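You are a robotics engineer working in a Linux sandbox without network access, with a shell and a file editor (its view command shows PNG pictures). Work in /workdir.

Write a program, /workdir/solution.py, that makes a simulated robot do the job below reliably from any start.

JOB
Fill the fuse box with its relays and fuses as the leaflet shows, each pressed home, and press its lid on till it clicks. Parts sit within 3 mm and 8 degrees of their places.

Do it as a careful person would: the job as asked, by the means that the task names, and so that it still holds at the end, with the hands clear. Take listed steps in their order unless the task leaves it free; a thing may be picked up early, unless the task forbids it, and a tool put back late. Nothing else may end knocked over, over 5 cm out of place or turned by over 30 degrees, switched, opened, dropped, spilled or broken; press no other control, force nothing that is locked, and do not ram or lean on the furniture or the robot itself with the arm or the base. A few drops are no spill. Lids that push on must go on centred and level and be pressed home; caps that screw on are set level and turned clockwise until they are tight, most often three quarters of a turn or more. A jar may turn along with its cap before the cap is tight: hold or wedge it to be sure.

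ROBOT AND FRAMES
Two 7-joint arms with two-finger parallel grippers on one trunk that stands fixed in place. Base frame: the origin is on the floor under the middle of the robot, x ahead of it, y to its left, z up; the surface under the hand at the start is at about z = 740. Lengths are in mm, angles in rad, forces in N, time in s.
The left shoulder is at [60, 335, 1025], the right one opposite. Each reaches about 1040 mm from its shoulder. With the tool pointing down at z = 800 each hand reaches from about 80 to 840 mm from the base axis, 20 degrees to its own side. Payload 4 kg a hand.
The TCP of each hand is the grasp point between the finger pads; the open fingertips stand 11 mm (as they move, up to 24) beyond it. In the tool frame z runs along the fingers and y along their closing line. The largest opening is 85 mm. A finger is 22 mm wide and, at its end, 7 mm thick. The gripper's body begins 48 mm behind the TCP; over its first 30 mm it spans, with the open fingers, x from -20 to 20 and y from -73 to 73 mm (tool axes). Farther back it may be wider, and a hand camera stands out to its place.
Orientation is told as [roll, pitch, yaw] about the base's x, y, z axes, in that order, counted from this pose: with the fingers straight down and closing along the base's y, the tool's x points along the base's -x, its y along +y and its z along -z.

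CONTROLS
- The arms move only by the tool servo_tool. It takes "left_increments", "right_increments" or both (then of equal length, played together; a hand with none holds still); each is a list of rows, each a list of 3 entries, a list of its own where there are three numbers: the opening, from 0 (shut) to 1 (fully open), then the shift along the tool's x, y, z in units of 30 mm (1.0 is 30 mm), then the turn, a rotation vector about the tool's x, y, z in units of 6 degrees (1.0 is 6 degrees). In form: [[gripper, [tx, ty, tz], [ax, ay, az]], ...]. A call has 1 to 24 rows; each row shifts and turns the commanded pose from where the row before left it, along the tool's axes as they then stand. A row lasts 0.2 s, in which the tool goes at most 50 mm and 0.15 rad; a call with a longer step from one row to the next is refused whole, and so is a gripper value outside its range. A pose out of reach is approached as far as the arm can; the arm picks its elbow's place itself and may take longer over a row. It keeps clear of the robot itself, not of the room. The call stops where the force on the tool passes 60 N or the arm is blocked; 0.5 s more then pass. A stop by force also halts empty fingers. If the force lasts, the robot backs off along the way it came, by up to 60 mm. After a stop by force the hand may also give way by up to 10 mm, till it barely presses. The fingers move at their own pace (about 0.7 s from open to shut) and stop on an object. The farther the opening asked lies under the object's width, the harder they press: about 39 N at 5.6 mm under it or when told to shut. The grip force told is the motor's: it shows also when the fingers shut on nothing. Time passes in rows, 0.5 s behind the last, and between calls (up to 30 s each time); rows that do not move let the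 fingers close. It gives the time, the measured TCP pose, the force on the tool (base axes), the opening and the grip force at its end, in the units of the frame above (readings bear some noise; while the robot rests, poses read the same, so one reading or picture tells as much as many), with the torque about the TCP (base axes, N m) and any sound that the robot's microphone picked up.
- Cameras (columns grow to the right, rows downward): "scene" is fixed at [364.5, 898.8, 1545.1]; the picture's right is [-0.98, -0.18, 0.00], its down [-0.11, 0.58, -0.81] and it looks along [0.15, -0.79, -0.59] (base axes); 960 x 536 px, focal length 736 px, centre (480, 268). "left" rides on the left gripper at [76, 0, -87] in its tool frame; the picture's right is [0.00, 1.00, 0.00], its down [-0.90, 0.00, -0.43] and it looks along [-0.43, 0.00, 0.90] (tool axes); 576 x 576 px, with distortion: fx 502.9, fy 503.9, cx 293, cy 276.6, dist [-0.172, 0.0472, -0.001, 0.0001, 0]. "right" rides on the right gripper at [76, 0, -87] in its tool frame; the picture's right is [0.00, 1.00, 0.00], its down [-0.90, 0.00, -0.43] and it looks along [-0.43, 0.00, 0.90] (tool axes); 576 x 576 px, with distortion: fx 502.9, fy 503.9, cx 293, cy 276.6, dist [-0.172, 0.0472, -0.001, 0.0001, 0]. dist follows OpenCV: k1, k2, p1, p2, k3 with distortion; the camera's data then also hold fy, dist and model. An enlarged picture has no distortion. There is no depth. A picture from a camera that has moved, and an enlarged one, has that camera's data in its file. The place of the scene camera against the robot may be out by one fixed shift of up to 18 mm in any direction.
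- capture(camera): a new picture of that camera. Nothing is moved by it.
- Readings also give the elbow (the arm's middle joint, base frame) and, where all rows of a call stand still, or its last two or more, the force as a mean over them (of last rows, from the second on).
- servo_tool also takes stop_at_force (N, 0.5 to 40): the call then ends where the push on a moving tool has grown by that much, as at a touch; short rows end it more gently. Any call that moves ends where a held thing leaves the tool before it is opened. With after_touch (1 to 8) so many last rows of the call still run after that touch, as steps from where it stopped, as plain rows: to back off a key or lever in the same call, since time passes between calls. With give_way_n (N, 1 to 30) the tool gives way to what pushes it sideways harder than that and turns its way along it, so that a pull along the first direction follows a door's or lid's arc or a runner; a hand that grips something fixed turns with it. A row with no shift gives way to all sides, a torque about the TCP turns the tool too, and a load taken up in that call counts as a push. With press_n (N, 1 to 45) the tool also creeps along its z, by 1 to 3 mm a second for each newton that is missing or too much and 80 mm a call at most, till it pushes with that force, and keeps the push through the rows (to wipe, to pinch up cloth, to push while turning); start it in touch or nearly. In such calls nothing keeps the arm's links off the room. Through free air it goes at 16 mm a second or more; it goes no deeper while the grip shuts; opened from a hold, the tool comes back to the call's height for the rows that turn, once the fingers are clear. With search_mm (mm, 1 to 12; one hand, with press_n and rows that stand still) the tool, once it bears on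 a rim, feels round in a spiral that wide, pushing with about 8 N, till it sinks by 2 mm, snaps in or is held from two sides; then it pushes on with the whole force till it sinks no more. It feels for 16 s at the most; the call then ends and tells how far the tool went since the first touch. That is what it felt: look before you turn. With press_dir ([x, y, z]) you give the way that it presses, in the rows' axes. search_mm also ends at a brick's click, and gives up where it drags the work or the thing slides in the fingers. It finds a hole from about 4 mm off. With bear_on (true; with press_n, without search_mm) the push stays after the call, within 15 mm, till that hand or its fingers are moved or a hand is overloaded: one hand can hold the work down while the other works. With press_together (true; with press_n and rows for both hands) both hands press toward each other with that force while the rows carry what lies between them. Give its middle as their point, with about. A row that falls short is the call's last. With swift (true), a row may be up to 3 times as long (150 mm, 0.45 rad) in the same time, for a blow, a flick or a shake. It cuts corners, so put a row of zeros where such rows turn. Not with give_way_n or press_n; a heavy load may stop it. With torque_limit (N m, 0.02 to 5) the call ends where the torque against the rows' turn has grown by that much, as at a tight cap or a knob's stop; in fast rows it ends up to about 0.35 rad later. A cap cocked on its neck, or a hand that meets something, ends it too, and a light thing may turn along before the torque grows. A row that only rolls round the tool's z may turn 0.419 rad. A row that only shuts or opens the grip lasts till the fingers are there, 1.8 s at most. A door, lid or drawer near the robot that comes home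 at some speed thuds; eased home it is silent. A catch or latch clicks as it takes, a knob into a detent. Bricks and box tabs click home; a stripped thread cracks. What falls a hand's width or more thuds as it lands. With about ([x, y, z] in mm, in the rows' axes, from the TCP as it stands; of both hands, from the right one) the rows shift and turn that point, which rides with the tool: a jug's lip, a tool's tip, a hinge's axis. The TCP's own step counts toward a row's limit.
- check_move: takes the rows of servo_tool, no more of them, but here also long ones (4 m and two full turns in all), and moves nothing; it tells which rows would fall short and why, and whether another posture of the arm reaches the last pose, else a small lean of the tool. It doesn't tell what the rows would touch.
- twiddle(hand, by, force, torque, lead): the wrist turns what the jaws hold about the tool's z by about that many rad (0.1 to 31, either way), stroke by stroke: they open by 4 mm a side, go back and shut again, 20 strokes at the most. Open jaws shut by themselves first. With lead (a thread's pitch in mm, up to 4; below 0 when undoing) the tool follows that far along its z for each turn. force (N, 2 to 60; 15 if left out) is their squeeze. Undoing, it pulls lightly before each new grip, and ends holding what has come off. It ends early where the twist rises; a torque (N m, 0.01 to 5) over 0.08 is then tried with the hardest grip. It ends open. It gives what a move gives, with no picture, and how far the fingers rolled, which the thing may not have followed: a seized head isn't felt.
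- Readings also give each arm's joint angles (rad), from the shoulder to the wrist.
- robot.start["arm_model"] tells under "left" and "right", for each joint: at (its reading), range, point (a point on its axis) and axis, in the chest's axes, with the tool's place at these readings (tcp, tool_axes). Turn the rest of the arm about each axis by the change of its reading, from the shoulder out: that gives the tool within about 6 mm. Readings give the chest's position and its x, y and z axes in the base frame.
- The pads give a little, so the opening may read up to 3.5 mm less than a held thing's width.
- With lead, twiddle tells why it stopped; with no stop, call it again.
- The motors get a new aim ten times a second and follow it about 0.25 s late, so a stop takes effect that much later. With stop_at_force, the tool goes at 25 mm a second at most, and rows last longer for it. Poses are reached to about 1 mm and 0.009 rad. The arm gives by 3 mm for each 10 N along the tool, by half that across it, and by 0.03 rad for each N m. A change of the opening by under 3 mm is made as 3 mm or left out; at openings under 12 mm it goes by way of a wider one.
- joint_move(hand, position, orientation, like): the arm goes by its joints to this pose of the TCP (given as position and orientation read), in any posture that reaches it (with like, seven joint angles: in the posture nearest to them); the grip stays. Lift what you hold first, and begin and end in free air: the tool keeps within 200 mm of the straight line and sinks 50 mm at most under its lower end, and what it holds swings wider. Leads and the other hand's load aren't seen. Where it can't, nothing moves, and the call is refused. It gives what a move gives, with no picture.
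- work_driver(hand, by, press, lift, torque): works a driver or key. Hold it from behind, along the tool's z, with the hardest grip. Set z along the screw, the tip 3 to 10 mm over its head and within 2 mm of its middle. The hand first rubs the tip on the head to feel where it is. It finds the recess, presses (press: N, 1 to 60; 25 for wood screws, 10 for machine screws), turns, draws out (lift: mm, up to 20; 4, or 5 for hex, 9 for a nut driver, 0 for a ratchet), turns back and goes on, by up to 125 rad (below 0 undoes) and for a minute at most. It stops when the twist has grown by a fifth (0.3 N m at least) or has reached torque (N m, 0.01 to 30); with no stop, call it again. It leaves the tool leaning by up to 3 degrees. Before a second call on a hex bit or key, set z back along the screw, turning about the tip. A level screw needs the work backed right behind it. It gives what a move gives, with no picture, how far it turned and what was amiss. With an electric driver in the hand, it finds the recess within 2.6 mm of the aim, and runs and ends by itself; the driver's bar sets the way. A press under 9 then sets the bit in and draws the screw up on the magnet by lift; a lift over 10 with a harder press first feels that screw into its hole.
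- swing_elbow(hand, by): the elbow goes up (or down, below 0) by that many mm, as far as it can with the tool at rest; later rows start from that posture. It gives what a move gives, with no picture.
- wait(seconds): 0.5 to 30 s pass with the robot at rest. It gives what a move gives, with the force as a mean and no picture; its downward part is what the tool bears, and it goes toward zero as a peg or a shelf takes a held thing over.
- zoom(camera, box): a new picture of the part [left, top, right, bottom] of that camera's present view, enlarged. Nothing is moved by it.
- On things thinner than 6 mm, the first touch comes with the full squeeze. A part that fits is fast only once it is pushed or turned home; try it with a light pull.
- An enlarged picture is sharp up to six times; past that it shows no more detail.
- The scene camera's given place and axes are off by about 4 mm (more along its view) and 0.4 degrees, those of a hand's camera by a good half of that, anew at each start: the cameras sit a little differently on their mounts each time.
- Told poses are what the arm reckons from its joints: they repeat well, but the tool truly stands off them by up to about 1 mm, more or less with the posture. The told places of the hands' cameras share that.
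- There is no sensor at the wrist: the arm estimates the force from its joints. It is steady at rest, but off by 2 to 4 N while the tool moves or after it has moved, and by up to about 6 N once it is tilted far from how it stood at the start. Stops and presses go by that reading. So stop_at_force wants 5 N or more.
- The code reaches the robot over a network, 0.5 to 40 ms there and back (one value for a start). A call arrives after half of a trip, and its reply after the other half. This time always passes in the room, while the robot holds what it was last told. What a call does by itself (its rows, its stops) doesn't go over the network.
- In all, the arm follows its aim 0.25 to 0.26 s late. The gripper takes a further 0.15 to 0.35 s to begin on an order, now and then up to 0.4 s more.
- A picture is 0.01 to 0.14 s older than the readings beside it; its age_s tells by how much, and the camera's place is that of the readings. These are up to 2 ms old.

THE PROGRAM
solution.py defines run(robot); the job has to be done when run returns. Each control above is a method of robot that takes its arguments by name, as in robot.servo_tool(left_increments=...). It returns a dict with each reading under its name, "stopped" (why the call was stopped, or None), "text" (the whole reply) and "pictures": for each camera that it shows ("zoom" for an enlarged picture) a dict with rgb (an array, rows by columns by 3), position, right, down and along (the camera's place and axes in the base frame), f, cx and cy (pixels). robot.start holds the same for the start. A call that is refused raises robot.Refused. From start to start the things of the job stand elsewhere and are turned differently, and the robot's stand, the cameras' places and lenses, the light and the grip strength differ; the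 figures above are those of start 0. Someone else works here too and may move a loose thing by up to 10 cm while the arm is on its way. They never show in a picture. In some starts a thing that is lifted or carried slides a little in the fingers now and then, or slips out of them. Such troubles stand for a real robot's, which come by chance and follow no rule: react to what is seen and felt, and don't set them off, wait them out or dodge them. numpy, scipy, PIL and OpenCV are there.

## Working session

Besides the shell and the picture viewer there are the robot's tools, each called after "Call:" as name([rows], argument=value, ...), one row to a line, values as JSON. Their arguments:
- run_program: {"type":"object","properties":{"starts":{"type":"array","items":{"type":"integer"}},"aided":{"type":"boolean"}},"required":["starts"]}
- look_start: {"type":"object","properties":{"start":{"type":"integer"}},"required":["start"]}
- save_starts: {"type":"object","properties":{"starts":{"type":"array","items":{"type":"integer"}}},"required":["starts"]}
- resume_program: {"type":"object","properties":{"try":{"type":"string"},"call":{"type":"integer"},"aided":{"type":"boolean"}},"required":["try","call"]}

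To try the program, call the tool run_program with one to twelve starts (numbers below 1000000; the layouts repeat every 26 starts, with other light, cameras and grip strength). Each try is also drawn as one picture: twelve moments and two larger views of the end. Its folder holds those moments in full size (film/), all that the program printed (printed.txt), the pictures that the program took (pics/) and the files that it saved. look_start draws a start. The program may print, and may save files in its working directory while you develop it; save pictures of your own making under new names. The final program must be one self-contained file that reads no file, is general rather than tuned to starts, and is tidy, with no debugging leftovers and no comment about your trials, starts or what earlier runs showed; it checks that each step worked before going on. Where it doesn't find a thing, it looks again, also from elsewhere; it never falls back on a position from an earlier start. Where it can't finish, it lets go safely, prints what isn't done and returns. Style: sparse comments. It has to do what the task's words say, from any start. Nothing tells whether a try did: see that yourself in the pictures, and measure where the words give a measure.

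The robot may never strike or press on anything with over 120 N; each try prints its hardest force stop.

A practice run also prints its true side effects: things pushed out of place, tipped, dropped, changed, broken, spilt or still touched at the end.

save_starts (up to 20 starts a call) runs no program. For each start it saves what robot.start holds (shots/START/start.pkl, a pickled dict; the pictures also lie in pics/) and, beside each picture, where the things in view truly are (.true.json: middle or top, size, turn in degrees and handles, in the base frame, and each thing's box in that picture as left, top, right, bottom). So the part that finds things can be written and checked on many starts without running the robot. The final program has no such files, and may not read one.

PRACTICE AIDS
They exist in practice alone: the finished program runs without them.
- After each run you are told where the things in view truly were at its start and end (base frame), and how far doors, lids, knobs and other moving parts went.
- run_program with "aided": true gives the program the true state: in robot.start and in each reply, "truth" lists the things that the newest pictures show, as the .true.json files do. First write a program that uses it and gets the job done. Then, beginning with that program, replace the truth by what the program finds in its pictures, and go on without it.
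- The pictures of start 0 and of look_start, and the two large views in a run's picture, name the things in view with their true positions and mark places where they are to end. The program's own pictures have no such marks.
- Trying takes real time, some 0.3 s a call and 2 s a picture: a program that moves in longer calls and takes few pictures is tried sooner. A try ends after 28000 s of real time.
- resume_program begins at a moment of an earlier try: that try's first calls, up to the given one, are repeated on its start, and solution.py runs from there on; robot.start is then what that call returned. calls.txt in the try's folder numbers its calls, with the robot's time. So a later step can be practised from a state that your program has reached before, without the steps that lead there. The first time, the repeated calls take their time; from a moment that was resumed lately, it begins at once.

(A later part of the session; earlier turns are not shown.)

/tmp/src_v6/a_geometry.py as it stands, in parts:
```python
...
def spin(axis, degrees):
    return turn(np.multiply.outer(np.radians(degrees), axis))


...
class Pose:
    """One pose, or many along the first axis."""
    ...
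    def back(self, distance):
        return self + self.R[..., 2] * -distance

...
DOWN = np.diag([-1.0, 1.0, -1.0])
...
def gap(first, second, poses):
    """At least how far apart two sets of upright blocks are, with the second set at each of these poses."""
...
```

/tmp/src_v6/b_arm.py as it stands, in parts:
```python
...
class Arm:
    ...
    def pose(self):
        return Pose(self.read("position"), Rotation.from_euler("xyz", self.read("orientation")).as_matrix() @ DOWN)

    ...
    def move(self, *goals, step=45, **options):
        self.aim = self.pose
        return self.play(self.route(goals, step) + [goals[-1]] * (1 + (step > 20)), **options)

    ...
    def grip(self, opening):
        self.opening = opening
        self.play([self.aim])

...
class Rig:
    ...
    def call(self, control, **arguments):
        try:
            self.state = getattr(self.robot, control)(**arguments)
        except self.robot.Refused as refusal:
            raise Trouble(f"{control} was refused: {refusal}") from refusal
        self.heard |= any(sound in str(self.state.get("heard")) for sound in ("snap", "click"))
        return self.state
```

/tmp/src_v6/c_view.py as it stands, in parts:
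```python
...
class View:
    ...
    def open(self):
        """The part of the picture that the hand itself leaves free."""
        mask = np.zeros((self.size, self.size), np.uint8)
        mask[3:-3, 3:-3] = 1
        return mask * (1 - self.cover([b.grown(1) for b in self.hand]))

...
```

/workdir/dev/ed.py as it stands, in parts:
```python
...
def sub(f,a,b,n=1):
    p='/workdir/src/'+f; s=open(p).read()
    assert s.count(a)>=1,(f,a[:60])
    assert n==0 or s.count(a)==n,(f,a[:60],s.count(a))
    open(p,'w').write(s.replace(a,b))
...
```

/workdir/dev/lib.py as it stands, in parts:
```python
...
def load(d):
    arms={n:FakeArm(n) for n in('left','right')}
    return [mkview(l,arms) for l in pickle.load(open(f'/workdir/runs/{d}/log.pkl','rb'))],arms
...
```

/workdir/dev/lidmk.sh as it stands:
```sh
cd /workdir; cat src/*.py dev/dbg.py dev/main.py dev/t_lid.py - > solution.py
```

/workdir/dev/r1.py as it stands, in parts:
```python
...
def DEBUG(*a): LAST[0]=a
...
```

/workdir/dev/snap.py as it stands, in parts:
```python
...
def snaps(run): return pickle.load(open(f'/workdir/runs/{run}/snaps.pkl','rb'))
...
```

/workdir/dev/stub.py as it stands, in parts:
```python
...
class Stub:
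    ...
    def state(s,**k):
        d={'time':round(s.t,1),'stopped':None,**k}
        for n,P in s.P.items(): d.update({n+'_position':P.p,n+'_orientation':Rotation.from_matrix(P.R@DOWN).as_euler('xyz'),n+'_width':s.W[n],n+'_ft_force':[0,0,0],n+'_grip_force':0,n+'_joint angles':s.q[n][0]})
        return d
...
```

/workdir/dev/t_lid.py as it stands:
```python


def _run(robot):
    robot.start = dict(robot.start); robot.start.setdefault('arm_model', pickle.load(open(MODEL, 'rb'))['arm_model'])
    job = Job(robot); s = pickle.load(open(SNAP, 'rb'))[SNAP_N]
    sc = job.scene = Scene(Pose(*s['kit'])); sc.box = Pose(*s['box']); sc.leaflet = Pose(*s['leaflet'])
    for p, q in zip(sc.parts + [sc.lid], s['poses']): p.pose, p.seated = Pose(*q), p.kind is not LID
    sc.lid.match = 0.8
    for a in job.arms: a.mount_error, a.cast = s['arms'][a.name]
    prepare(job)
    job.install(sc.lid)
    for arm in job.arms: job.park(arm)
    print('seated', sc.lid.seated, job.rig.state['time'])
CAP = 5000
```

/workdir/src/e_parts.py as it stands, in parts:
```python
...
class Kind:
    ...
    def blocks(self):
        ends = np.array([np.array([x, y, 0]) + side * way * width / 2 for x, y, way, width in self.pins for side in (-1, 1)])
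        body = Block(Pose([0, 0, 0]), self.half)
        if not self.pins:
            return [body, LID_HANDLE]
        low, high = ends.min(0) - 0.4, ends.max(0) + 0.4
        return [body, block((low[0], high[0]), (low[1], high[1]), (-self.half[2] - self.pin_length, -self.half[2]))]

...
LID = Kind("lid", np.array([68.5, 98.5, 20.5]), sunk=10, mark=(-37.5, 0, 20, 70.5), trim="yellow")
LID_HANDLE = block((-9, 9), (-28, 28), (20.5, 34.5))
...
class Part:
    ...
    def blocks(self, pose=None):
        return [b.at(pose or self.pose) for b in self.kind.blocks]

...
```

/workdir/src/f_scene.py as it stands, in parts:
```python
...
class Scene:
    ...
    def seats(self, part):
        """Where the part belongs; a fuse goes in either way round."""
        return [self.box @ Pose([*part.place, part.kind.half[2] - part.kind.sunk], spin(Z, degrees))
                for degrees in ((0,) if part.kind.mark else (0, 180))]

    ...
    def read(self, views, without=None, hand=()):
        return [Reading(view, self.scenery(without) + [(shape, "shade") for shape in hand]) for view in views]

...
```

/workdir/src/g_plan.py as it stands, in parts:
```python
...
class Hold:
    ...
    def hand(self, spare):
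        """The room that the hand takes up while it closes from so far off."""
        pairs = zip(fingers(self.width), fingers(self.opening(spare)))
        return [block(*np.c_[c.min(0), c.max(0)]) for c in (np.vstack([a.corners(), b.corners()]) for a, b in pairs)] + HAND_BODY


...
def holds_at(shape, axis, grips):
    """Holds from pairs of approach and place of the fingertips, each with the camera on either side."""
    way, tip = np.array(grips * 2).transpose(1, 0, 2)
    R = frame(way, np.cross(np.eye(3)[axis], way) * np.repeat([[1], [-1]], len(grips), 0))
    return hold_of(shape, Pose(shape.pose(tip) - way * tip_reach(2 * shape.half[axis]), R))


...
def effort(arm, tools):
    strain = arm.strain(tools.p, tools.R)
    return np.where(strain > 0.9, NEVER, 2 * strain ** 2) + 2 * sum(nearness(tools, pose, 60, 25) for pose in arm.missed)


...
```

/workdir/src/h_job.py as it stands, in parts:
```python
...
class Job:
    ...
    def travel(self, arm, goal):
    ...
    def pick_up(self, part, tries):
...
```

View /workdir/runs/037_start70/film.png

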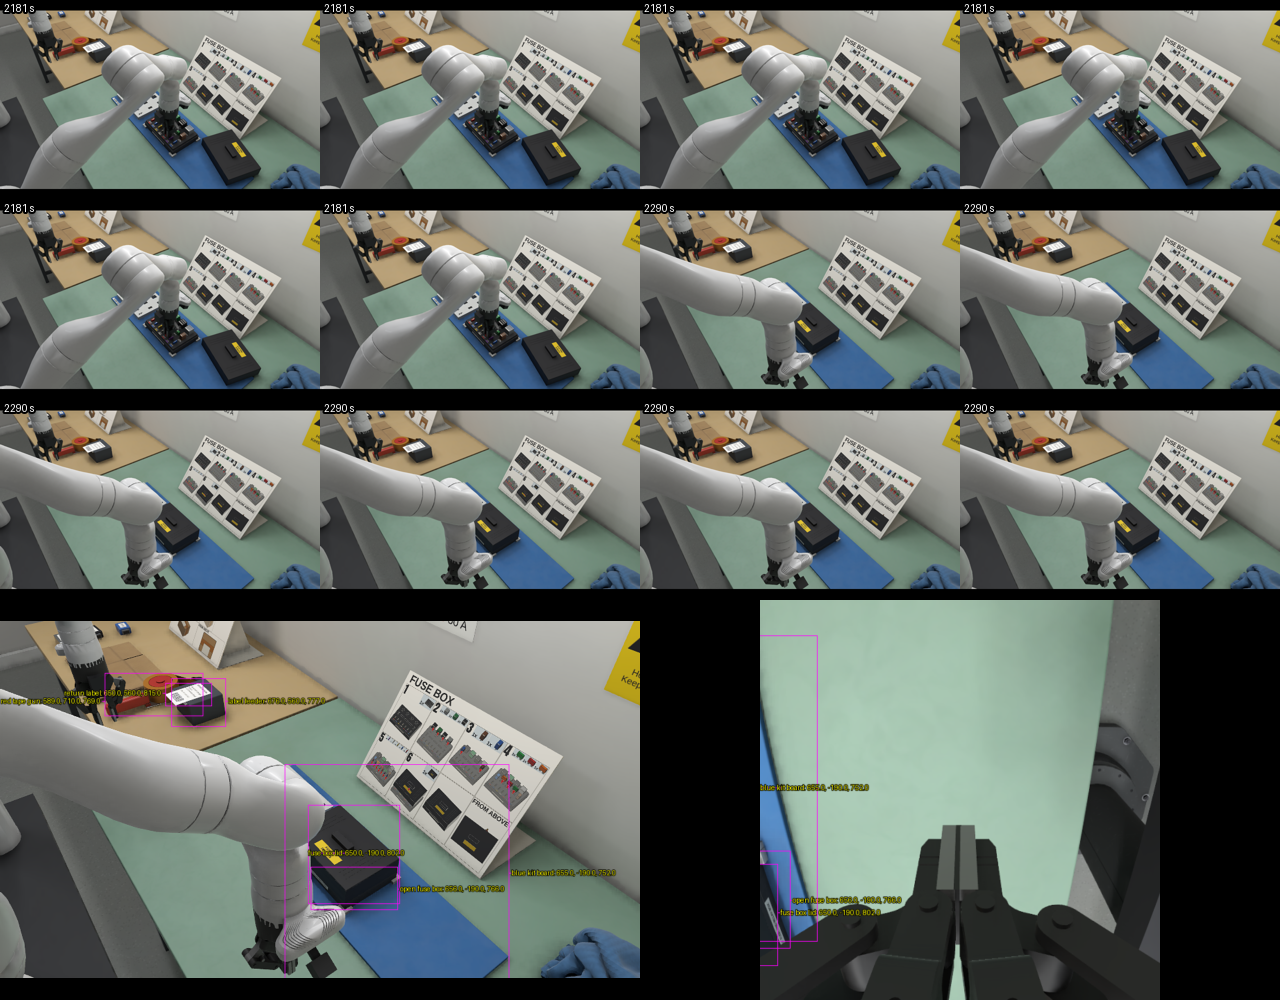

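```bash
cd /workdir; grep -n "" runs/037_start70/calls.txt | sed -n '1,3p;1025,1050p' | cut -c1-120; wc -l runs/037_start70/calls.txt runs/036_start70/calls.txt; head -5 runs/036_start70/calls.txt; ls runs | tail -4; cat runs/037_start70/printed.txt
```

```text
1:1 3.7 s servo_tool
2:2 6.2 s swing_elbow
3:3 11.3 s servo_tool
1025:1025 2168.7 s servo_tool
1026:1026 2171.3 s servo_tool
1027:1027 2179.3 s servo_tool
1028:1028 2180.7 s servo_tool
1029:1029 2182.4 s servo_tool
1030:1030 2186.8 s servo_tool
1031:1031 2186.8 s zoom
1032:1032 2188.9 s servo_tool
1033:1033 2188.9 s zoom
1034:1034 2191.0 s servo_tool
1035:1035 2191.7 s servo_tool
1036:1036 2193.4 s servo_tool
1037:1037 2194.5 s servo_tool
1038:1038 2196.0 s servo_tool
1039:1039 2198.0 s servo_tool
1040:1040 2199.1 s servo_tool
1041:1041 2204.4 s servo_tool
1042:1042 2208.2 s servo_tool
1043:1043 2208.2 s zoom
1044:1044 2213.6 s servo_tool
1045:1045 2217.1 s servo_tool
1046:1046 2217.1 s zoom
1047:1047 2220.9 s servo_tool
1048:1048 2220.9 s zoom
1049:1049 2224.6 s servo_tool
1050:1050 2224.6 s zoom
 1088 runs/037_start70/calls.txt
 1063 runs/036_start70/calls.txt
 2151 total
1 3.7 s servo_tool
2 6.2 s swing_elbow
3 11.3 s servo_tool
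4 11.3 s zoom
5 14.6 s servo_tool
034_start74
034_start75
036_start70
037_start70
seated True 2290.3
```

```bash
cd /workdir; bash dev/lidmk.sh <<'E'
MODEL, SNAP, SNAP_N = '/workdir/shots/70/start.pkl', '/workdir/runs/034_start70/snaps.pkl', 62
def prepare(job):
    lid = job.scene.lid; job.pick_up(lid, []); arm = job.holder
    g = job.scene.seats(lid)[0] + [15, -75, 45]
    job.travel(arm, g @ job.hold.tool); job.rig.heard = False
    arm.grip(60); arm.move(arm.pose + Z * 40)
    job.holder = job.load = None; lid.lost = True
    DEBUG('DROPPED', job.rig.state['time'])
E
```

```text
(no output)
```

Call:
resume_program(try="034_start70", call=1029)

```text
start 70: the program ran to its end; ended at 2299 s after 63 calls; force stops 0; side effects: none; picture: runs/038_start70/film.png
truly, at the start (base frame, mm): black cube relay middle [807.0, 12.0, 754.0], turned -25.0 degrees; green cube relay middle [776.0, 80.0, 758.0], turned 0.0 degrees; black cube relay middle [791.0, -292.0, 754.0], turned 3.0 degrees; grey cube relay middle [713.0, 78.0, 772.0], turned -90.0 degrees; blue slim relay middle [761.0, 24.0, 756.0], turned 1.0 degrees; brown slim relay middle [758.0, -127.0, 756.0], turned -4.0 degrees; large orange fuse middle [554.0, 110.0, 752.0], turned 30.0 degrees; large red fuse middle [436.0, -68.0, 744.0], turned 136.0 degrees; large green fuse middle [484.0, 90.0, 744.0], turned 111.0 degrees; small red fuse middle [695.0, 180.0, 743.0], turned 142.0 degrees; small blue fuse middle [609.0, 185.0, 743.0], turned 109.0 degrees; small yellow fuse middle [521.0, 183.0, 743.0], turned -130.0 degrees; small white fuse middle [534.0, 157.0, 743.0], turned 94.0 degrees; small red fuse middle [554.0, 37.0, 751.0], turned -105.0 degrees; small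 purple fuse middle [521.0, -20.0, 743.0], turned -77.0 degrees; small blue fuse middle [567.0, 179.0, 743.0], turned -148.0 degrees
truly, at the end (base frame, mm): fuse box lid middle [649.0, -190.0, 802.0], turned -90.0 degrees; return label middle [650.0, 560.0, 815.0], turned -90.0 degrees; label feeder middle [676.0, 560.0, 777.0], turned -90.0 degrees; open fuse box middle [655.0, -190.0, 766.0], turned -90.0 degrees; red tape gun middle [589.0, 710.0, 769.0], turned 0.0 degrees; blue kit board middle [655.0, -190.0, 752.0], turned -90.0 degrees
seated True 2298.8
```

```bash
cd /workdir; cat runs/038_start70/debug.txt; bash dev/lidmk.sh <<'E'
MODEL, SNAP, SNAP_N = '/workdir/shots/70/start.pkl', '/workdir/runs/034_start70/snaps.pkl', 62
def prepare(job):
    lid = job.scene.lid; job.pick_up(lid, []); arm = job.holder
    g = Pose([470, -330, 1000], spin(Z, 0) @ DOWN)
    cands = [Pose([480, -330, 900], spin(X, 105) @ spin(Z, a) @ DOWN) for a in (0, 180)] + [Pose([480, -330, 900], spin(X, 105) @ spin(Z, a) @ DOWN) for a in (90, 270)]
    DEBUG([float(effort(arm, c)) for c in cands])
    c = min(cands[:2], key=lambda c: effort(arm, c))
    job.travel(arm, c + Z * 60)
    arm.move(c + Z * -60, step=5, stop_at_force=8); job.rig.heard = False
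    DEBUG(arm.pose.p, job.rig.state['stopped'])
    arm.grip(85); arm.move(arm.pose.back(50), arm.pose.back(60) + Z * 100)
    job.holder = job.load = None; lid.lost = True
    DEBUG('DROPPED', job.rig.state['time'])
E
```

```text
      free 0.84 flat 0.83 [0. 0.] askew 0.0 dz 0.6
   #0 study shift [ 1.47  0.88 -0.46] turn [ 0.4  -0.04  0.38] flip 0 match 0.83 lead 0.077
  pick right 0.6  w 18.0 bite 11.7 spare 5.5 tilt 7.0
   grasp off [ 0.03 -0.01  0.92] [-0.62 -0.5  -0.51] [-0.97 -0.42 -0.97] F [0.7, 0.0, 0.9] [-0.1, 1.8, 0.2] width 18.0 of 18.0 asked 0 grip 36.7 False
DROPPED 2216.9
    candidates [([663.0, -256.0, 804.0], 0.67), ([663.0, -256.0, 804.0], 0.61), ([663.0, -256.0, 804.0], 0.58)]
      free 0.87 flat 0.37 [0.02 0.  ] askew 19.0 dz 1.3
   #1 study shift [-0.81 -0.57  0.7 ] turn [ 0.64  0.1  -0.6 ] flip 0 match 0.87 lead 0.056
      free 0.8 flat 0.46 [0.02 0.  ] askew 19.0 dz 0.7
   #2 study shift [0.44 0.69 0.27] turn [-0.07  0.37 -0.06] flip 0 match 0.80 lead 0.100
  pick right 0.3  w 18.0 bite 11.7 spare 5.5 tilt 12.0
   grasp off [-0.51 -0.63  0.07] [ 0.47 -0.59 -0.62] [ 0.45 -0.38 -0.7 ] F [0.8, 0.6, 0.7] [0.2, 0.4, 0.8] width 18.0 of 18.0 asked 0 grip 36.8 False
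  costs [   6.     0.2 1003.6] doubt 0
   lid in hand [ 0.21 -1.83  0.05] [0.05 1.02 0.31] 0.6
   over [  2.18  -0.05 -13.88] [-7.74 -3.5   5.63] tilt 8.0 bite 11.2 grip 36.6
   touch 8.6 of 10.0 [2.3, 0.6, 1.4] False
   search 7.2 [0.6, 3.1, 0.3] [ 0.4  -0.04  0.05] : it sank and bears again, or is held fro True 2280.3
   press from 0.2 right False True
   pressed 0.2 [-0.6, 1.6, 5.1] [ 0.09 -0.26] True
END 2298.8 cpu 6.021804539 rss 231
```

View /workdir/runs/038_start70/crops0.jpg

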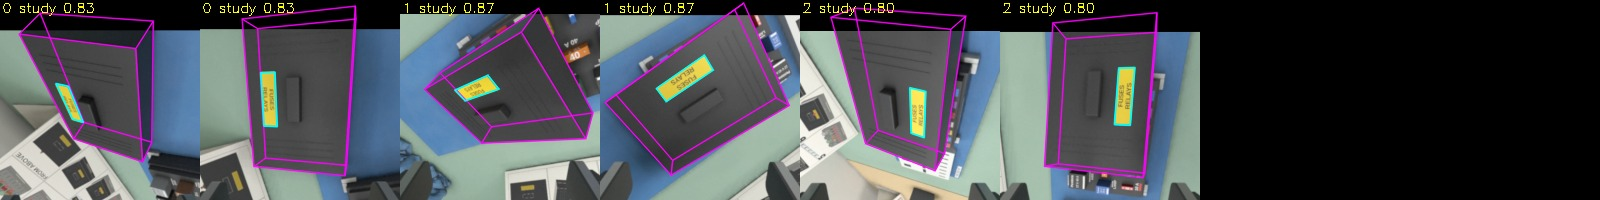

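Call:
resume_program(try="034_start70", call=1029)

```text
start 70: the program ran to its end; ended at 2309 s after 71 calls; force stops 0; side effects: none; picture: runs/039_start70/film.png
truly, at the start (base frame, mm): black cube relay middle [807.0, 12.0, 754.0], turned -25.0 degrees; green cube relay middle [776.0, 80.0, 758.0], turned 0.0 degrees; black cube relay middle [791.0, -292.0, 754.0], turned 3.0 degrees; grey cube relay middle [713.0, 78.0, 772.0], turned -90.0 degrees; blue slim relay middle [761.0, 24.0, 756.0], turned 1.0 degrees; brown slim relay middle [758.0, -127.0, 756.0], turned -4.0 degrees; large orange fuse middle [554.0, 110.0, 752.0], turned 30.0 degrees; large red fuse middle [436.0, -68.0, 744.0], turned 136.0 degrees; large green fuse middle [484.0, 90.0, 744.0], turned 111.0 degrees; small red fuse middle [695.0, 180.0, 743.0], turned 142.0 degrees; small blue fuse middle [609.0, 185.0, 743.0], turned 109.0 degrees; small yellow fuse middle [521.0, 183.0, 743.0], turned -130.0 degrees; small white fuse middle [534.0, 157.0, 743.0], turned 94.0 degrees; small red fuse middle [554.0, 37.0, 751.0], turned -105.0 degrees; small purple fuse middle [521.0, -20.0, 743.0], turned -77.0 degrees; small blue fuse middle [567.0, 179.0, 743.0], turned -148.0 degrees
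truly, at the end (base frame, mm): fuse box lid middle [650.0, -190.0, 802.0], turned -90.0 degrees; return label middle [650.0, 560.0, 815.0], turned -90.0 degrees; label feeder middle [676.0, 560.0, 777.0], turned -90.0 degrees; open fuse box middle [656.0, -190.0, 766.0], turned -90.0 degrees; red tape gun middle [589.0, 710.0, 769.0], turned 0.0 degrees; blue kit board middle [655.0, -190.0, 752.0], turned -90.0 degrees
seated True 2309.4
```

```bash
cd /workdir; cat runs/039_start70/debug.txt
```

```text
      free 0.84 flat 0.83 [0. 0.] askew 0.0 dz 0.7
   #0 study shift [ 1.07  0.89 -0.69] turn [ 0.4  -0.04  0.36] flip 0 match 0.83 lead 0.076
  pick right 0.6  w 18.0 bite 11.7 spare 5.5 tilt 8.0
   grasp off [-0.02 -0.73  0.39] [ 0.19  0.32 -0.34] [ 0.16  0.42 -0.74] F [1.2, 0.7, -0.4] [0.5, 1.2, 1.7] width 18.0 of 18.0 asked 0 grip 37.1 False
[0.030684333366467646, 0.030684333366467646, 0.030684333366467646, 0.20372458461144924]
[ 481.7 -328.9  876.7] stopped in row 23 (right hand): the arm was blocked (forearm on something outside); the commanded pose is now the measured one
DROPPED 2223.0
    candidates [([474.0, -258.0, 768.0], 0.69), ([474.0, -258.0, 769.0], 0.68), ([474.0, -258.0, 769.0], 0.64)]
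      free 0.86 flat 0.65 [0.01 0.16] askew 4.0 dz 7.6
   #1 study shift [ 1.12 -0.02  0.52] turn [ 1.3  -2.93 -0.41] flip 0 match 0.86 lead 0.099
      free 0.86 flat 0.63 [0.01 0.16] askew 5.0 dz 8.3
   #2 study shift [ 0.15 -0.2   0.53] turn [-0.44 -0.61 -0.21] flip 0 match 0.86 lead 0.100
  pick right 0.2  w 18.0 bite 12.2 spare 5.5 tilt 5.0
   grasp off [ 0.15 -0.05 -0.3 ] [-0.09 -0.05  0.47] [-0.09 -0.05  0.47] F [1.1, 0.7, 1.1] [1.0, 1.4, 1.0] width 18.0 of 18.0 asked 0 grip 36.4 False
  costs [   6.     0.1 1003.4] doubt 0
   lid in hand [ 0.52  1.65 -0.35] [-1.04 -5.13  2.61] 0.61
   over [  0.7   -0.51 -14.19] [0.87 1.32 1.96] tilt 0.0 bite 12.8 grip 36.7
   touch 5.0 of 10.0 [-2.1, 1.6, 5.2] False
   push 4.0 [ 0.64  0.67 -0.01] [0.4, 3.1, -0.8] True
   press from 0.0 right False True
   pressed 0.0 [0.7, 0.8, 5.8] [-0.11 -0.03] True
END 2309.4 cpu 4.759490738 rss 226
```

View /workdir/runs/039_start70/crops0.jpg

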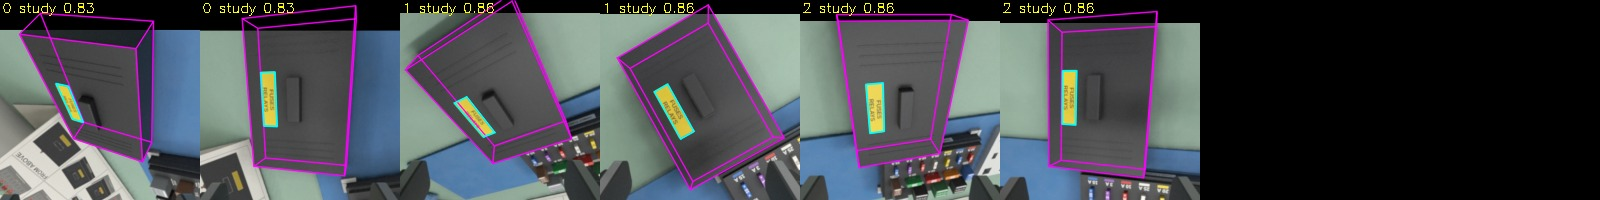

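```bash
cd /workdir; bash dev/lidmk.sh <<'E'
MODEL, SNAP, SNAP_N = '/workdir/shots/70/start.pkl', '/workdir/runs/034_start70/snaps.pkl', 62
def prepare(job):
    lid = job.scene.lid; job.pick_up(lid, []); arm = job.holder
    cands = [Pose([450, -130, 985], spin(Z, b) @ spin(X, 115) @ spin(Z, a) @ DOWN) for a in (0, 180) for b in (0, -20)]
    DEBUG([float(effort(arm, c)) for c in cands])
    c = min(cands, key=lambda c: effort(arm, c))
    job.travel(arm, c)
    job.rig.heard = False
    DEBUG(arm.pose.p, job.rig.state['stopped'])
    arm.opening = 85; arm.move(arm.pose.back(0.1), arm.pose.back(0.2), arm.pose.back(0.3), arm.pose.back(100) + Z * 40); arm.move(arm.pose + [0, -60, 60])
    job.holder = job.load = None; lid.lost = True
    DEBUG('DROPPED', job.rig.state['time'])
E
```

```text
(no output)
```

Call:
resume_program(try="034_start70", call=1029)

```text
start 70: the program ran to its end; ended at 2309 s after 69 calls; force stops 0; side effects: none; picture: runs/040_start70/film.png
truly, at the start (base frame, mm): black cube relay middle [807.0, 12.0, 754.0], turned -25.0 degrees; green cube relay middle [776.0, 80.0, 758.0], turned 0.0 degrees; black cube relay middle [791.0, -292.0, 754.0], turned 3.0 degrees; grey cube relay middle [713.0, 78.0, 772.0], turned -90.0 degrees; blue slim relay middle [761.0, 24.0, 756.0], turned 1.0 degrees; brown slim relay middle [758.0, -127.0, 756.0], turned -4.0 degrees; large orange fuse middle [554.0, 110.0, 752.0], turned 30.0 degrees; large red fuse middle [436.0, -68.0, 744.0], turned 136.0 degrees; large green fuse middle [484.0, 90.0, 744.0], turned 111.0 degrees; small red fuse middle [695.0, 180.0, 743.0], turned 142.0 degrees; small blue fuse middle [609.0, 185.0, 743.0], turned 109.0 degrees; small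 yellow fuse middle [521.0, 183.0, 743.0], turned -130.0 degrees; small white fuse middle [534.0, 157.0, 743.0], turned 94.0 degrees; small red fuse middle [554.0, 37.0, 751.0], turned -105.0 degrees; small purple fuse middle [521.0, -20.0, 743.0], turned -77.0 degrees; small blue fuse middle [567.0, 179.0, 743.0], turned -148.0 degrees
truly, at the end (base frame, mm): fuse box lid middle [650.0, -190.0, 802.0], turned -90.0 degrees; return label middle [650.0, 560.0, 815.0], turned -90.0 degrees; label feeder middle [676.0, 560.0, 777.0], turned -90.0 degrees; open fuse box middle [656.0, -190.0, 766.0], turned -90.0 degrees; red tape gun middle [589.0, 710.0, 769.0], turned 0.0 degrees; blue kit board middle [655.0, -190.0, 752.0], turned -90.0 degrees
seated True 2309.2
```

```bash
cd /workdir; cat runs/040_start70/debug.txt
```

```text
      free 0.84 flat 0.83 [0. 0.] askew 0.0 dz 0.7
   #0 study shift [ 1.14  0.72 -0.32] turn [ 0.4  -0.04  0.42] flip 0 match 0.83 lead 0.077
  pick right 0.6  w 18.0 bite 11.7 spare 5.5 tilt 7.0
   grasp off [0.74 0.15 0.06] [ 0.17 -0.22 -0.27] [-0.02 -0.07 -0.44] F [0.9, 0.7, 1.7] [0.7, 1.6, 2.3] width 18.0 of 18.0 asked 0 grip 37.2 False
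[0.0, 0.0, 0.0, 0.0]
[ 449.4 -131.4  985.2] None
    heard thud 2216.6
DROPPED 2217.9
    candidates [([443.0, -42.0, 766.0], 0.79), ([444.0, -42.0, 766.0], 0.72), ([443.0, -42.0, 766.0], 0.68)]
      free 0.81 flat 0.62 [0. 0.] askew 2.0 dz 3.8
   #1 study shift [-1.35  0.62 -0.89] turn [-0.69 -0.07 -0.1 ] flip 0 match 0.81 lead 0.092
      free 0.83 flat 0.67 [0.01 0.  ] askew 2.0 dz 4.7
   #2 study shift [-1.59  0.83  0.47] turn [ 0.22 -0.66 -0.13] flip 0 match 0.83 lead 0.100
  pick right 0.1  w 18.0 bite 12.2 spare 5.5 tilt 2.0
   grasp off [-0.3   0.54 -0.25] [-0.11 -0.56 -0.26] [-0.21 -0.54 -0.36] F [-1.0, 1.0, 1.2] [1.0, 0.2, 0.8] width 18.0 of 18.0 asked 0 grip 36.8 False
  costs [   6.     0.1 1003.4] doubt 0
   lid in hand [-0.43 -1.46  0.46] [1.77 6.58 0.99] 0.58
   over [ -0.21   0.64 -14.45] [-0.62  1.04 -1.64] tilt 0.0 bite 11.7 grip 36.1
   touch 2.9 of 10.0 [1.2, -0.9, 3.8] False
   push 1.7 [ 0.23 -0.04 -0.  ] [-1.6, -0.2, 3.4] True
   press from 0.3 right True True
   pressed 0.3 [0.3, 0.5, 1.4] [0.29 0.17] True
END 2309.2 cpu 5.032452418 rss 231
```

View /workdir/runs/040_start70/film.png

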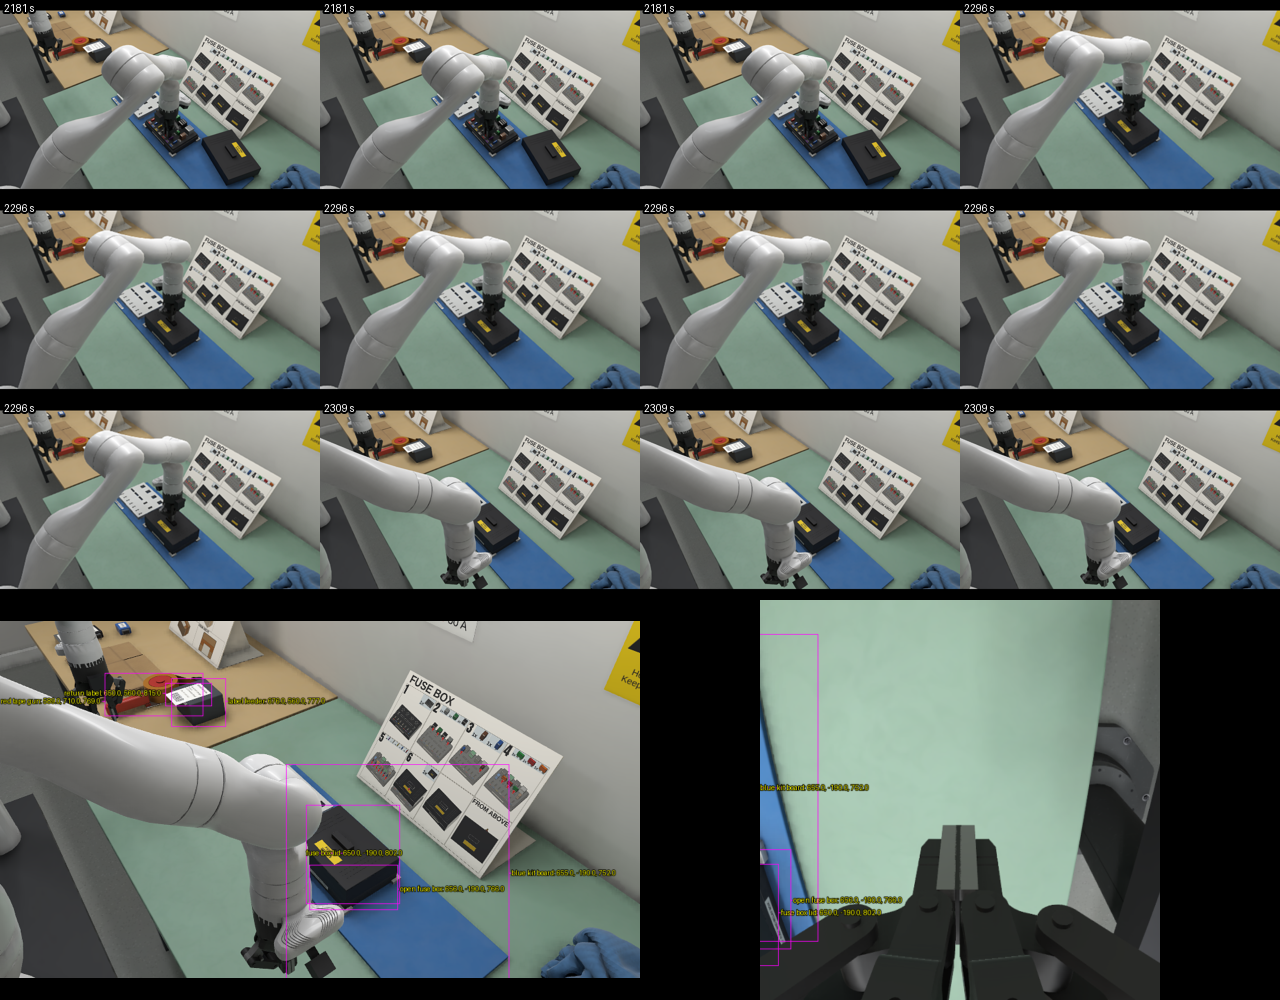

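```bash
cd /workdir; bash dev/lidmk.sh <<'E'
MODEL, SNAP, SNAP_N = '/workdir/shots/70/start.pkl', '/workdir/runs/034_start70/snaps.pkl', 62
def prepare(job):
    lid = job.scene.lid; job.pick_up(lid, []); arm = job.holder
    cands = [Pose([430, -130, 1010], spin(Z, b) @ spin(X, 128) @ spin(Z, a) @ DOWN) for a in (0, 180) for b in (0, -20)]
    DEBUG([float(effort(arm, c)) for c in cands])
    c = min(cands, key=lambda c: effort(arm, c))
    job.travel(arm, Pose(c.p, spin(X, -13) @ c.R)); arm.move(c)
    job.rig.heard = False
    DEBUG(arm.pose.p, job.rig.state['stopped'])
    arm.grip(24); job.rig.call('wait', seconds=1)
    arm.grip(50)
    arm.move(arm.pose + [0, -150, 0], step=48); arm.move(Pose(arm.pose.p + [0, -60, 0], spin(X, -70) @ arm.pose.R))
    job.holder = job.load = None; lid.lost = True
    DEBUG('DROPPED', job.rig.state['time'])
E
```

```text
(no output)
```

Call:
resume_program(try="034_start70", call=1029)

```text
start 70: the program ran to its end; ended at 2317 s after 72 calls; force stops 0; side effects: none; picture: runs/041_start70/film.png
truly, at the start (base frame, mm): black cube relay middle [807.0, 12.0, 754.0], turned -25.0 degrees; green cube relay middle [776.0, 80.0, 758.0], turned 0.0 degrees; black cube relay middle [791.0, -292.0, 754.0], turned 3.0 degrees; grey cube relay middle [713.0, 78.0, 772.0], turned -90.0 degrees; blue slim relay middle [761.0, 24.0, 756.0], turned 1.0 degrees; brown slim relay middle [758.0, -127.0, 756.0], turned -4.0 degrees; large orange fuse middle [554.0, 110.0, 752.0], turned 30.0 degrees; large red fuse middle [436.0, -68.0, 744.0], turned 136.0 degrees; large green fuse middle [484.0, 90.0, 744.0], turned 111.0 degrees; small red fuse middle [695.0, 180.0, 743.0], turned 142.0 degrees;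 small blue fuse middle [609.0, 185.0, 743.0], turned 109.0 degrees; small yellow fuse middle [521.0, 183.0, 743.0], turned -130.0 degrees; small white fuse middle [534.0, 157.0, 743.0], turned 94.0 degrees; small red fuse middle [554.0, 37.0, 751.0], turned -105.0 degrees; small purple fuse middle [521.0, -20.0, 743.0], turned -77.0 degrees; small blue fuse middle [567.0, 179.0, 743.0], turned -148.0 degrees
truly, at the end (base frame, mm): fuse box lid middle [650.0, -190.0, 802.0], turned -90.0 degrees; return label middle [650.0, 560.0, 815.0], turned -90.0 degrees; label feeder middle [676.0, 560.0, 777.0], turned -90.0 degrees; open fuse box middle [656.0, -190.0, 766.0], turned -90.0 degrees; red tape gun middle [589.0, 710.0, 769.0], turned 0.0 degrees; blue kit board middle [655.0, -190.0, 752.0], turned -90.0 degrees
seated True 2317.2
```

```bash
cd /workdir; cat runs/041_start70/debug.txt
```

```text
      free 0.85 flat 0.84 [0. 0.] askew 0.0 dz 0.7
   #0 study shift [ 1.13  0.94 -0.47] turn [ 0.4  -0.04  0.4 ] flip 0 match 0.84 lead 0.076
  pick right 0.6  w 18.0 bite 11.7 spare 5.5 tilt 7.0
   grasp off [ 0.65 -0.6  -0.78] [-0.61  0.23  0.59] [-1.14  0.97 -0.25] F [1.0, 0.0, 1.1] [-0.3, -0.1, 3.7] width 18.0 of 18.0 asked 0 grip 37.2 False
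[0.0, 0.0, 0.0, 0.0]
[ 429.4 -129.8 1010.4] None
    heard thud 2219.6
DROPPED 2226.6
    candidates [([413.0, -9.0, 762.0], 0.81), ([415.0, -10.0, 765.0], 0.74), ([411.0, -43.0, 815.0], 0.18)]
      free 0.86 flat 0.85 [0. 0.] askew 0.0 dz 0.6
   #1 study shift [ 1.01  1.03 -1.23] turn [0.85 0.68 0.5 ] flip 0 match 0.85 lead 0.090
      free 0.83 flat 0.83 [0. 0.] askew 0.0 dz 0.7
   #2 study shift [ 0.29 -0.23 -0.03] turn [-0. -0.  0.] flip 0 match 0.83 lead 0.100
  pick right 0.1  w 18.0 bite 12.2 spare 5.5 tilt 0.0
   grasp off [-0.39  0.81  0.59] [-0.49 -0.33 -0.11] [-0.58 -0.44 -0.31] F [1.3, 1.5, -0.5] [0.0, 0.0, 2.3] width 18.0 of 18.0 asked 0 grip 36.7 False
  costs [   6.     0.1 1003.4] doubt 0
   lid in hand [-0.68  0.42  0.62] [ 1.44  9.26 -2.9 ] 0.61
   over [  0.41   0.34 -13.47] [-4.58 -3.32  5.46] tilt 1.0 bite 12.0 grip 36.7
   touch 2.1 of 10.0 [0.6, 0.0, 3.4] False
   push 1.0 [-0.19 -0.18 -0.  ] [-1.9, -0.5, 5.0] True
   press from 0.4 right True True
   pressed 0.4 [1.4, 1.0, 1.1] [ 0.39 -0.53] True
END 2317.2 cpu 4.97686268 rss 237
```

```bash
cd /workdir; for f in e_parts g_plan h_job; do diff /tmp/src_v6/$f.py src/$f.py; done
```

```text
56a57
> LID_WALLS = [Block(Pose(side * way * (LID.half - 1.5)), np.where(way, 1.5, LID.half)) for way in (X, Y) for side in (-1, 1)]
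29,31c29,35
< def hold_of(kind, tools):
<     """Holds from tool poses that all close along the same axis of the part."""
<     shape = LID_HANDLE if kind is LID else kind.blocks[0]
---
> def gripped(kind, tool):
>     """The block of a part that lies between the pads."""
>     return min([LID_HANDLE] + LID_WALLS if kind is LID else kind.blocks[:1], key=lambda shape: shape.distance(tool(20 * Z)))
> 
> 
> def hold_of(shape, tools):
>     """Holds from tool poses that all close along the same axis of a block."""
48,50c52,54
<     axis = np.eye(3)[np.abs(tool.R[:2, 1]).argmax()]
<     tool = tool.turned(swing(tool.R[:, 1], axis * np.sign(axis @ tool.R[:, 1])), np.zeros(3))
<     return hold_of(kind, (tool + -axis * (axis @ tool.p))[None])[0]
---
>     shape, axis = gripped(kind, tool), np.eye(3)[np.abs(tool.R[:2, 1]).argmax()]
>     tool = tool.turned(swing(tool.R[:, 1], axis * np.sign(axis @ tool.R[:, 1])), shape.pose.p)
>     return hold_of(shape, (tool + axis * (axis @ (shape.pose.p - tool.p)))[None])[0]
53c57
< def holds_at(kind, axis, grips):
---
> def holds_at(shape, axis, grips):
55d58
<     shape = LID_HANDLE if kind is LID else kind.blocks[0]
58c61,74
<     return hold_of(kind, Pose(shape.pose(tip) - way * tip_reach(2 * shape.half[axis]), R))
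---
>     return hold_of(shape, Pose(shape.pose(tip) - way * tip_reach(2 * shape.half[axis]), R))
> 
> 
> @cache
> def lid_holds():
>     """Holds on the lid's handle and, for a lid that lies upside down, on the rim of each wall."""
>     grips = [(way, Z * height) for way in spin(X, np.arange(-45, 46, 7.5)) @ -Z for height in (-5.5, -4.5, -3, -1.5, 0)]
>     holds = holds_at(LID_HANDLE, 0, grips)
>     result = [holds[gap(LID.blocks[:1], holds.hand(5), holds.tool) > 0.5]]
>     for wall in LID_WALLS:
>         axis = wall.half.argmin()
>         holds = holds_at(wall, axis, [(way, -7.5 * Z) for way in spin(np.eye(3)[axis], np.arange(-52.5, 53, 7.5)) @ Z])
>         result.append(holds[gap(LID.blocks[:1], HAND_BODY, holds.tool) > 3])
>     return result
63,64c79,82
<     half, result = LID_HANDLE.half if kind is LID else kind.half, []
<     for axis in (0,) if kind is LID else (0, 1):
---
>     if kind is LID:
>         return lid_holds()
>     half, result = kind.half, []
>     for axis in (0, 1):
71,72c89,90
<             grips += [(way, way * (depth - deep) + side * shift) for depth in depths for shift in shifts[:1 if kind is LID else None]]
<         holds = holds_at(kind, axis, grips)
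---
>             grips += [(way, way * (depth - deep) + side * shift) for depth in depths for shift in shifts]
>         holds = holds_at(kind.blocks[0], axis, grips)
79a98,99
>     if kind is LID:
>         return lid_holds()[:1]
88c108
<         result.append(holds_at(kind, axis, grips))
---
>         result.append(holds_at(kind.blocks[0], axis, grips))
164,166c184,186
<         self.takers = [] if part.kind is LID else taking_holds(part.kind)
<         self.onward = {arm: np.concatenate([self.seating_cost(arm, holds) for holds in self.takers] + [[]]) for arm in arms}
<         for _ in range(3 if self.takers else 0):
---
>         self.takers = taking_holds(part.kind)
>         self.onward = {arm: np.concatenate([self.seating_cost(arm, holds) for holds in self.takers]) for arm in arms}
>         for _ in range(3):
191,192c211
<         costs = np.hstack([passing_cost(holds, takers) for takers in self.takers] + [np.zeros((len(holds.bite), 0))])
<         return costs + self.onward[self.other(arm)]
---
>         return np.hstack([passing_cost(holds, takers) for takers in self.takers]) + self.onward[self.other(arm)]
198,199d216
<         if not takers:
<             return NEVER, None
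229c246
<         for arm in self.arms if best.cost > detour + 2 and self.takers else ():
---
>         for arm in self.arms if best.cost > detour + 2 and self.part.kind is not LID else ():
27c27
<                            (p - tool.p) @ closing / slack, np.linalg.norm(p - guess.p, axis=1) / 3])
---
>                            (p - guess.p) @ closing / slack, np.linalg.norm(p - guess.p, axis=1) / 3])
206c206
<                        for rise in (40, 65, 100) for azimuth, degrees in orbits])
---
>                        for rise in np.add((40, 65, 100), 110 * (part.kind is LID)) for azimuth, degrees in orbits])
235c235
<         if match < 0.55 and part is not scene.lid:
---
>         if match < 0.55:
340c340
<         poses = Pose(np.c_[x, 0 * x, z], spin(Z, yaw) @ spin(Y, -pitch) @ spin(X, lean) @ upright)
---
>         poses = Pose(np.c_[x, 0 * x, z + 100 * (self.load.kind is LID)], spin(Z, yaw) @ spin(Y, -pitch) @ spin(X, lean) @ upright)
406c406
<         cost = (effort(arm, tools) + (75 - apart).clip(0) / 10 + np.hypot(x - 420, y - 40) / 300
---
>         cost = (effort(arm, tools) + (max(75, part.kind.radius + 15) - apart).clip(0) / 10 + np.hypot(x - 420, y - 40) / 300
```

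```bash
cd /workdir; cp -r src /tmp/src_v7_flip; cp /tmp/src_v6/e_parts.py /tmp/src_v6/g_plan.py src/; python - <<'E'
exec(open('/workdir/dev/ed.py').read())
sub('h_job.py',"(p - guess.p) @ closing / slack","(p - tool.p) @ closing / slack")
sub('h_job.py',"z + 100 * (self.load.kind is LID)]","z]")
sub('g_plan.py',"""    half, result = LID_HANDLE.half if kind is LID else kind.half, []
    for axis in (0,) if kind is LID else (0, 1):
""","""    if kind is LID:
        ways = spin(X, np.arange(-45, 46, 7.5)) @ -Z
        holds = holds_at(kind, 0, [(way, Z * height) for way in ways for height in (-5.5, -4.5, -3, -1.5, 0)])
        return [holds[gap(kind.blocks[:1], holds.hand(5), holds.tool) > 0.5]]
    half, result = kind.half, []
    for axis in (0, 1):
""")
sub('g_plan.py',"for shift in shifts[:1 if kind is LID else None]]","for shift in shifts]")
E
sed -n 27,100p src/g_plan.py; bash dev/mk.sh
```

```text
def hold_of(kind, tools):
    """Holds from tool poses that all close along the same axis of the part."""
    shape = LID_HANDLE if kind is LID else kind.blocks[0]
    axis = np.abs(tools.R[0, :, 1]).argmax()
    flat = np.delete(np.arange(3), axis)
    face = np.zeros((25 * 25, 3))
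    face[:, flat] = np.mgrid[-1:1:25j, -1:1:25j].reshape(2, -1).T * shape.half[flat]
    width, within_face = 2 * shape.half[axis], (shape.half - np.abs(face))[:, flat].min(1)

    def bite(tools):
        x, _, z = np.moveaxis((shape.pose(face) - tools.p[:, None]) @ tools.R, -1, 0)
        x, z = np.abs(x) - 6.5, z - tip_reach(width) + 4.5
        within_pad = 4.5 - np.hypot(x.clip(0), z.clip(0)) - np.maximum(x, z).clip(None, 0)
        return 2 * np.minimum(within_pad, within_face).max(1).clip(0.1)
    return Hold(tools, width, in_batches(bite, tools))


def settled(kind, tool):
    """The hold once the pads lie flat on the part."""
    axis = np.eye(3)[np.abs(tool.R[:2, 1]).argmax()]
    tool = tool.turned(swing(tool.R[:, 1], axis * np.sign(axis @ tool.R[:, 1])), np.zeros(3))
    return hold_of(kind, (tool + -axis * (axis @ tool.p))[None])[0]


def holds_at(kind, axis, grips):
    """Holds from pairs of approach and place of the fingertips, each with the camera on either side."""
    shape = LID_HANDLE if kind is LID else kind.blocks[0]
    way, tip = np.array(grips * 2).transpose(1, 0, 2)
    R = frame(way, np.cross(np.eye(3)[axis], way) * np.repeat([[1], [-1]], len(grips), 0))
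    return hold_of(kind, Pose(shape.pose(tip) - way * tip_reach(2 * shape.half[axis]), R))


@cache
def picking_holds(kind):
    if kind is LID:
        ways = spin(X, np.arange(-45, 46, 7.5)) @ -Z
        holds = holds_at(kind, 0, [(way, Z * height) for way in ways for height in (-5.5, -4.5, -3, -1.5, 0)])
        return [holds[gap(kind.blocks[:1], holds.hand(5), holds.tool) > 0.5]]
    half, result = kind.half, []
    for axis in (0, 1):
        grips = []
        for way in spin(np.eye(3)[axis], np.arange(0, 360, 15)) @ -Z:
            side = np.cross(np.eye(3)[axis], way)
            deep, wide = np.abs(way) @ half, np.abs(side) @ half
            depths = DEPTHS[DEPTHS < 2 * deep + 1]
            shifts = [0] + [s * (11 + wide - cover) for s in (-1, 1) for cover in (4, 5.5, 7, 9, 11, 14, 18) if cover < 11 + wide]
            grips += [(way, way * (depth - deep) + side * shift) for depth in depths for shift in shifts]
        holds = holds_at(kind, axis, grips)
        result.append(holds[holds.bite > 1])
    return result


@cache
def taking_holds(kind):
    """The few holds that a hand takes a part over with: by the head, or clear of the head from the side."""
    half, result = kind.half, []
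    deep = min(0.8 * half[2], 10)
    for axis in (0, 1):
        side = np.eye(3)[1 - axis]
        grips = [(way, Z * (half[2] - depth)) for way in spin(np.eye(3)[axis], [0, -14, 14, -26, 26]) @ -Z
                 for depth in (deep, 0.78 * deep, 0.58 * deep)]
        grips += [(way, way * reach + Z * (half[2] - deep - 13)) for way in (side, -side)
                  for reach in (-min(2, 0.4 * half @ side), half @ side)]
        result.append(holds_at(kind, axis, grips))
    return result


def rough_holds(arm, part):
    """Grips on corners or pins, good enough to lift a part out of a tight spot."""
    sideways, found = unit(np.cross(part.pose.p - arm.shoulder, Z)), {}
    for lean, yaw in itertools.product((0, 12, 24, 36), range(0, 360, 10)):
        R = part.pose.R.T @ spin(sideways, lean) @ spin(Z, yaw) @ DOWN
```

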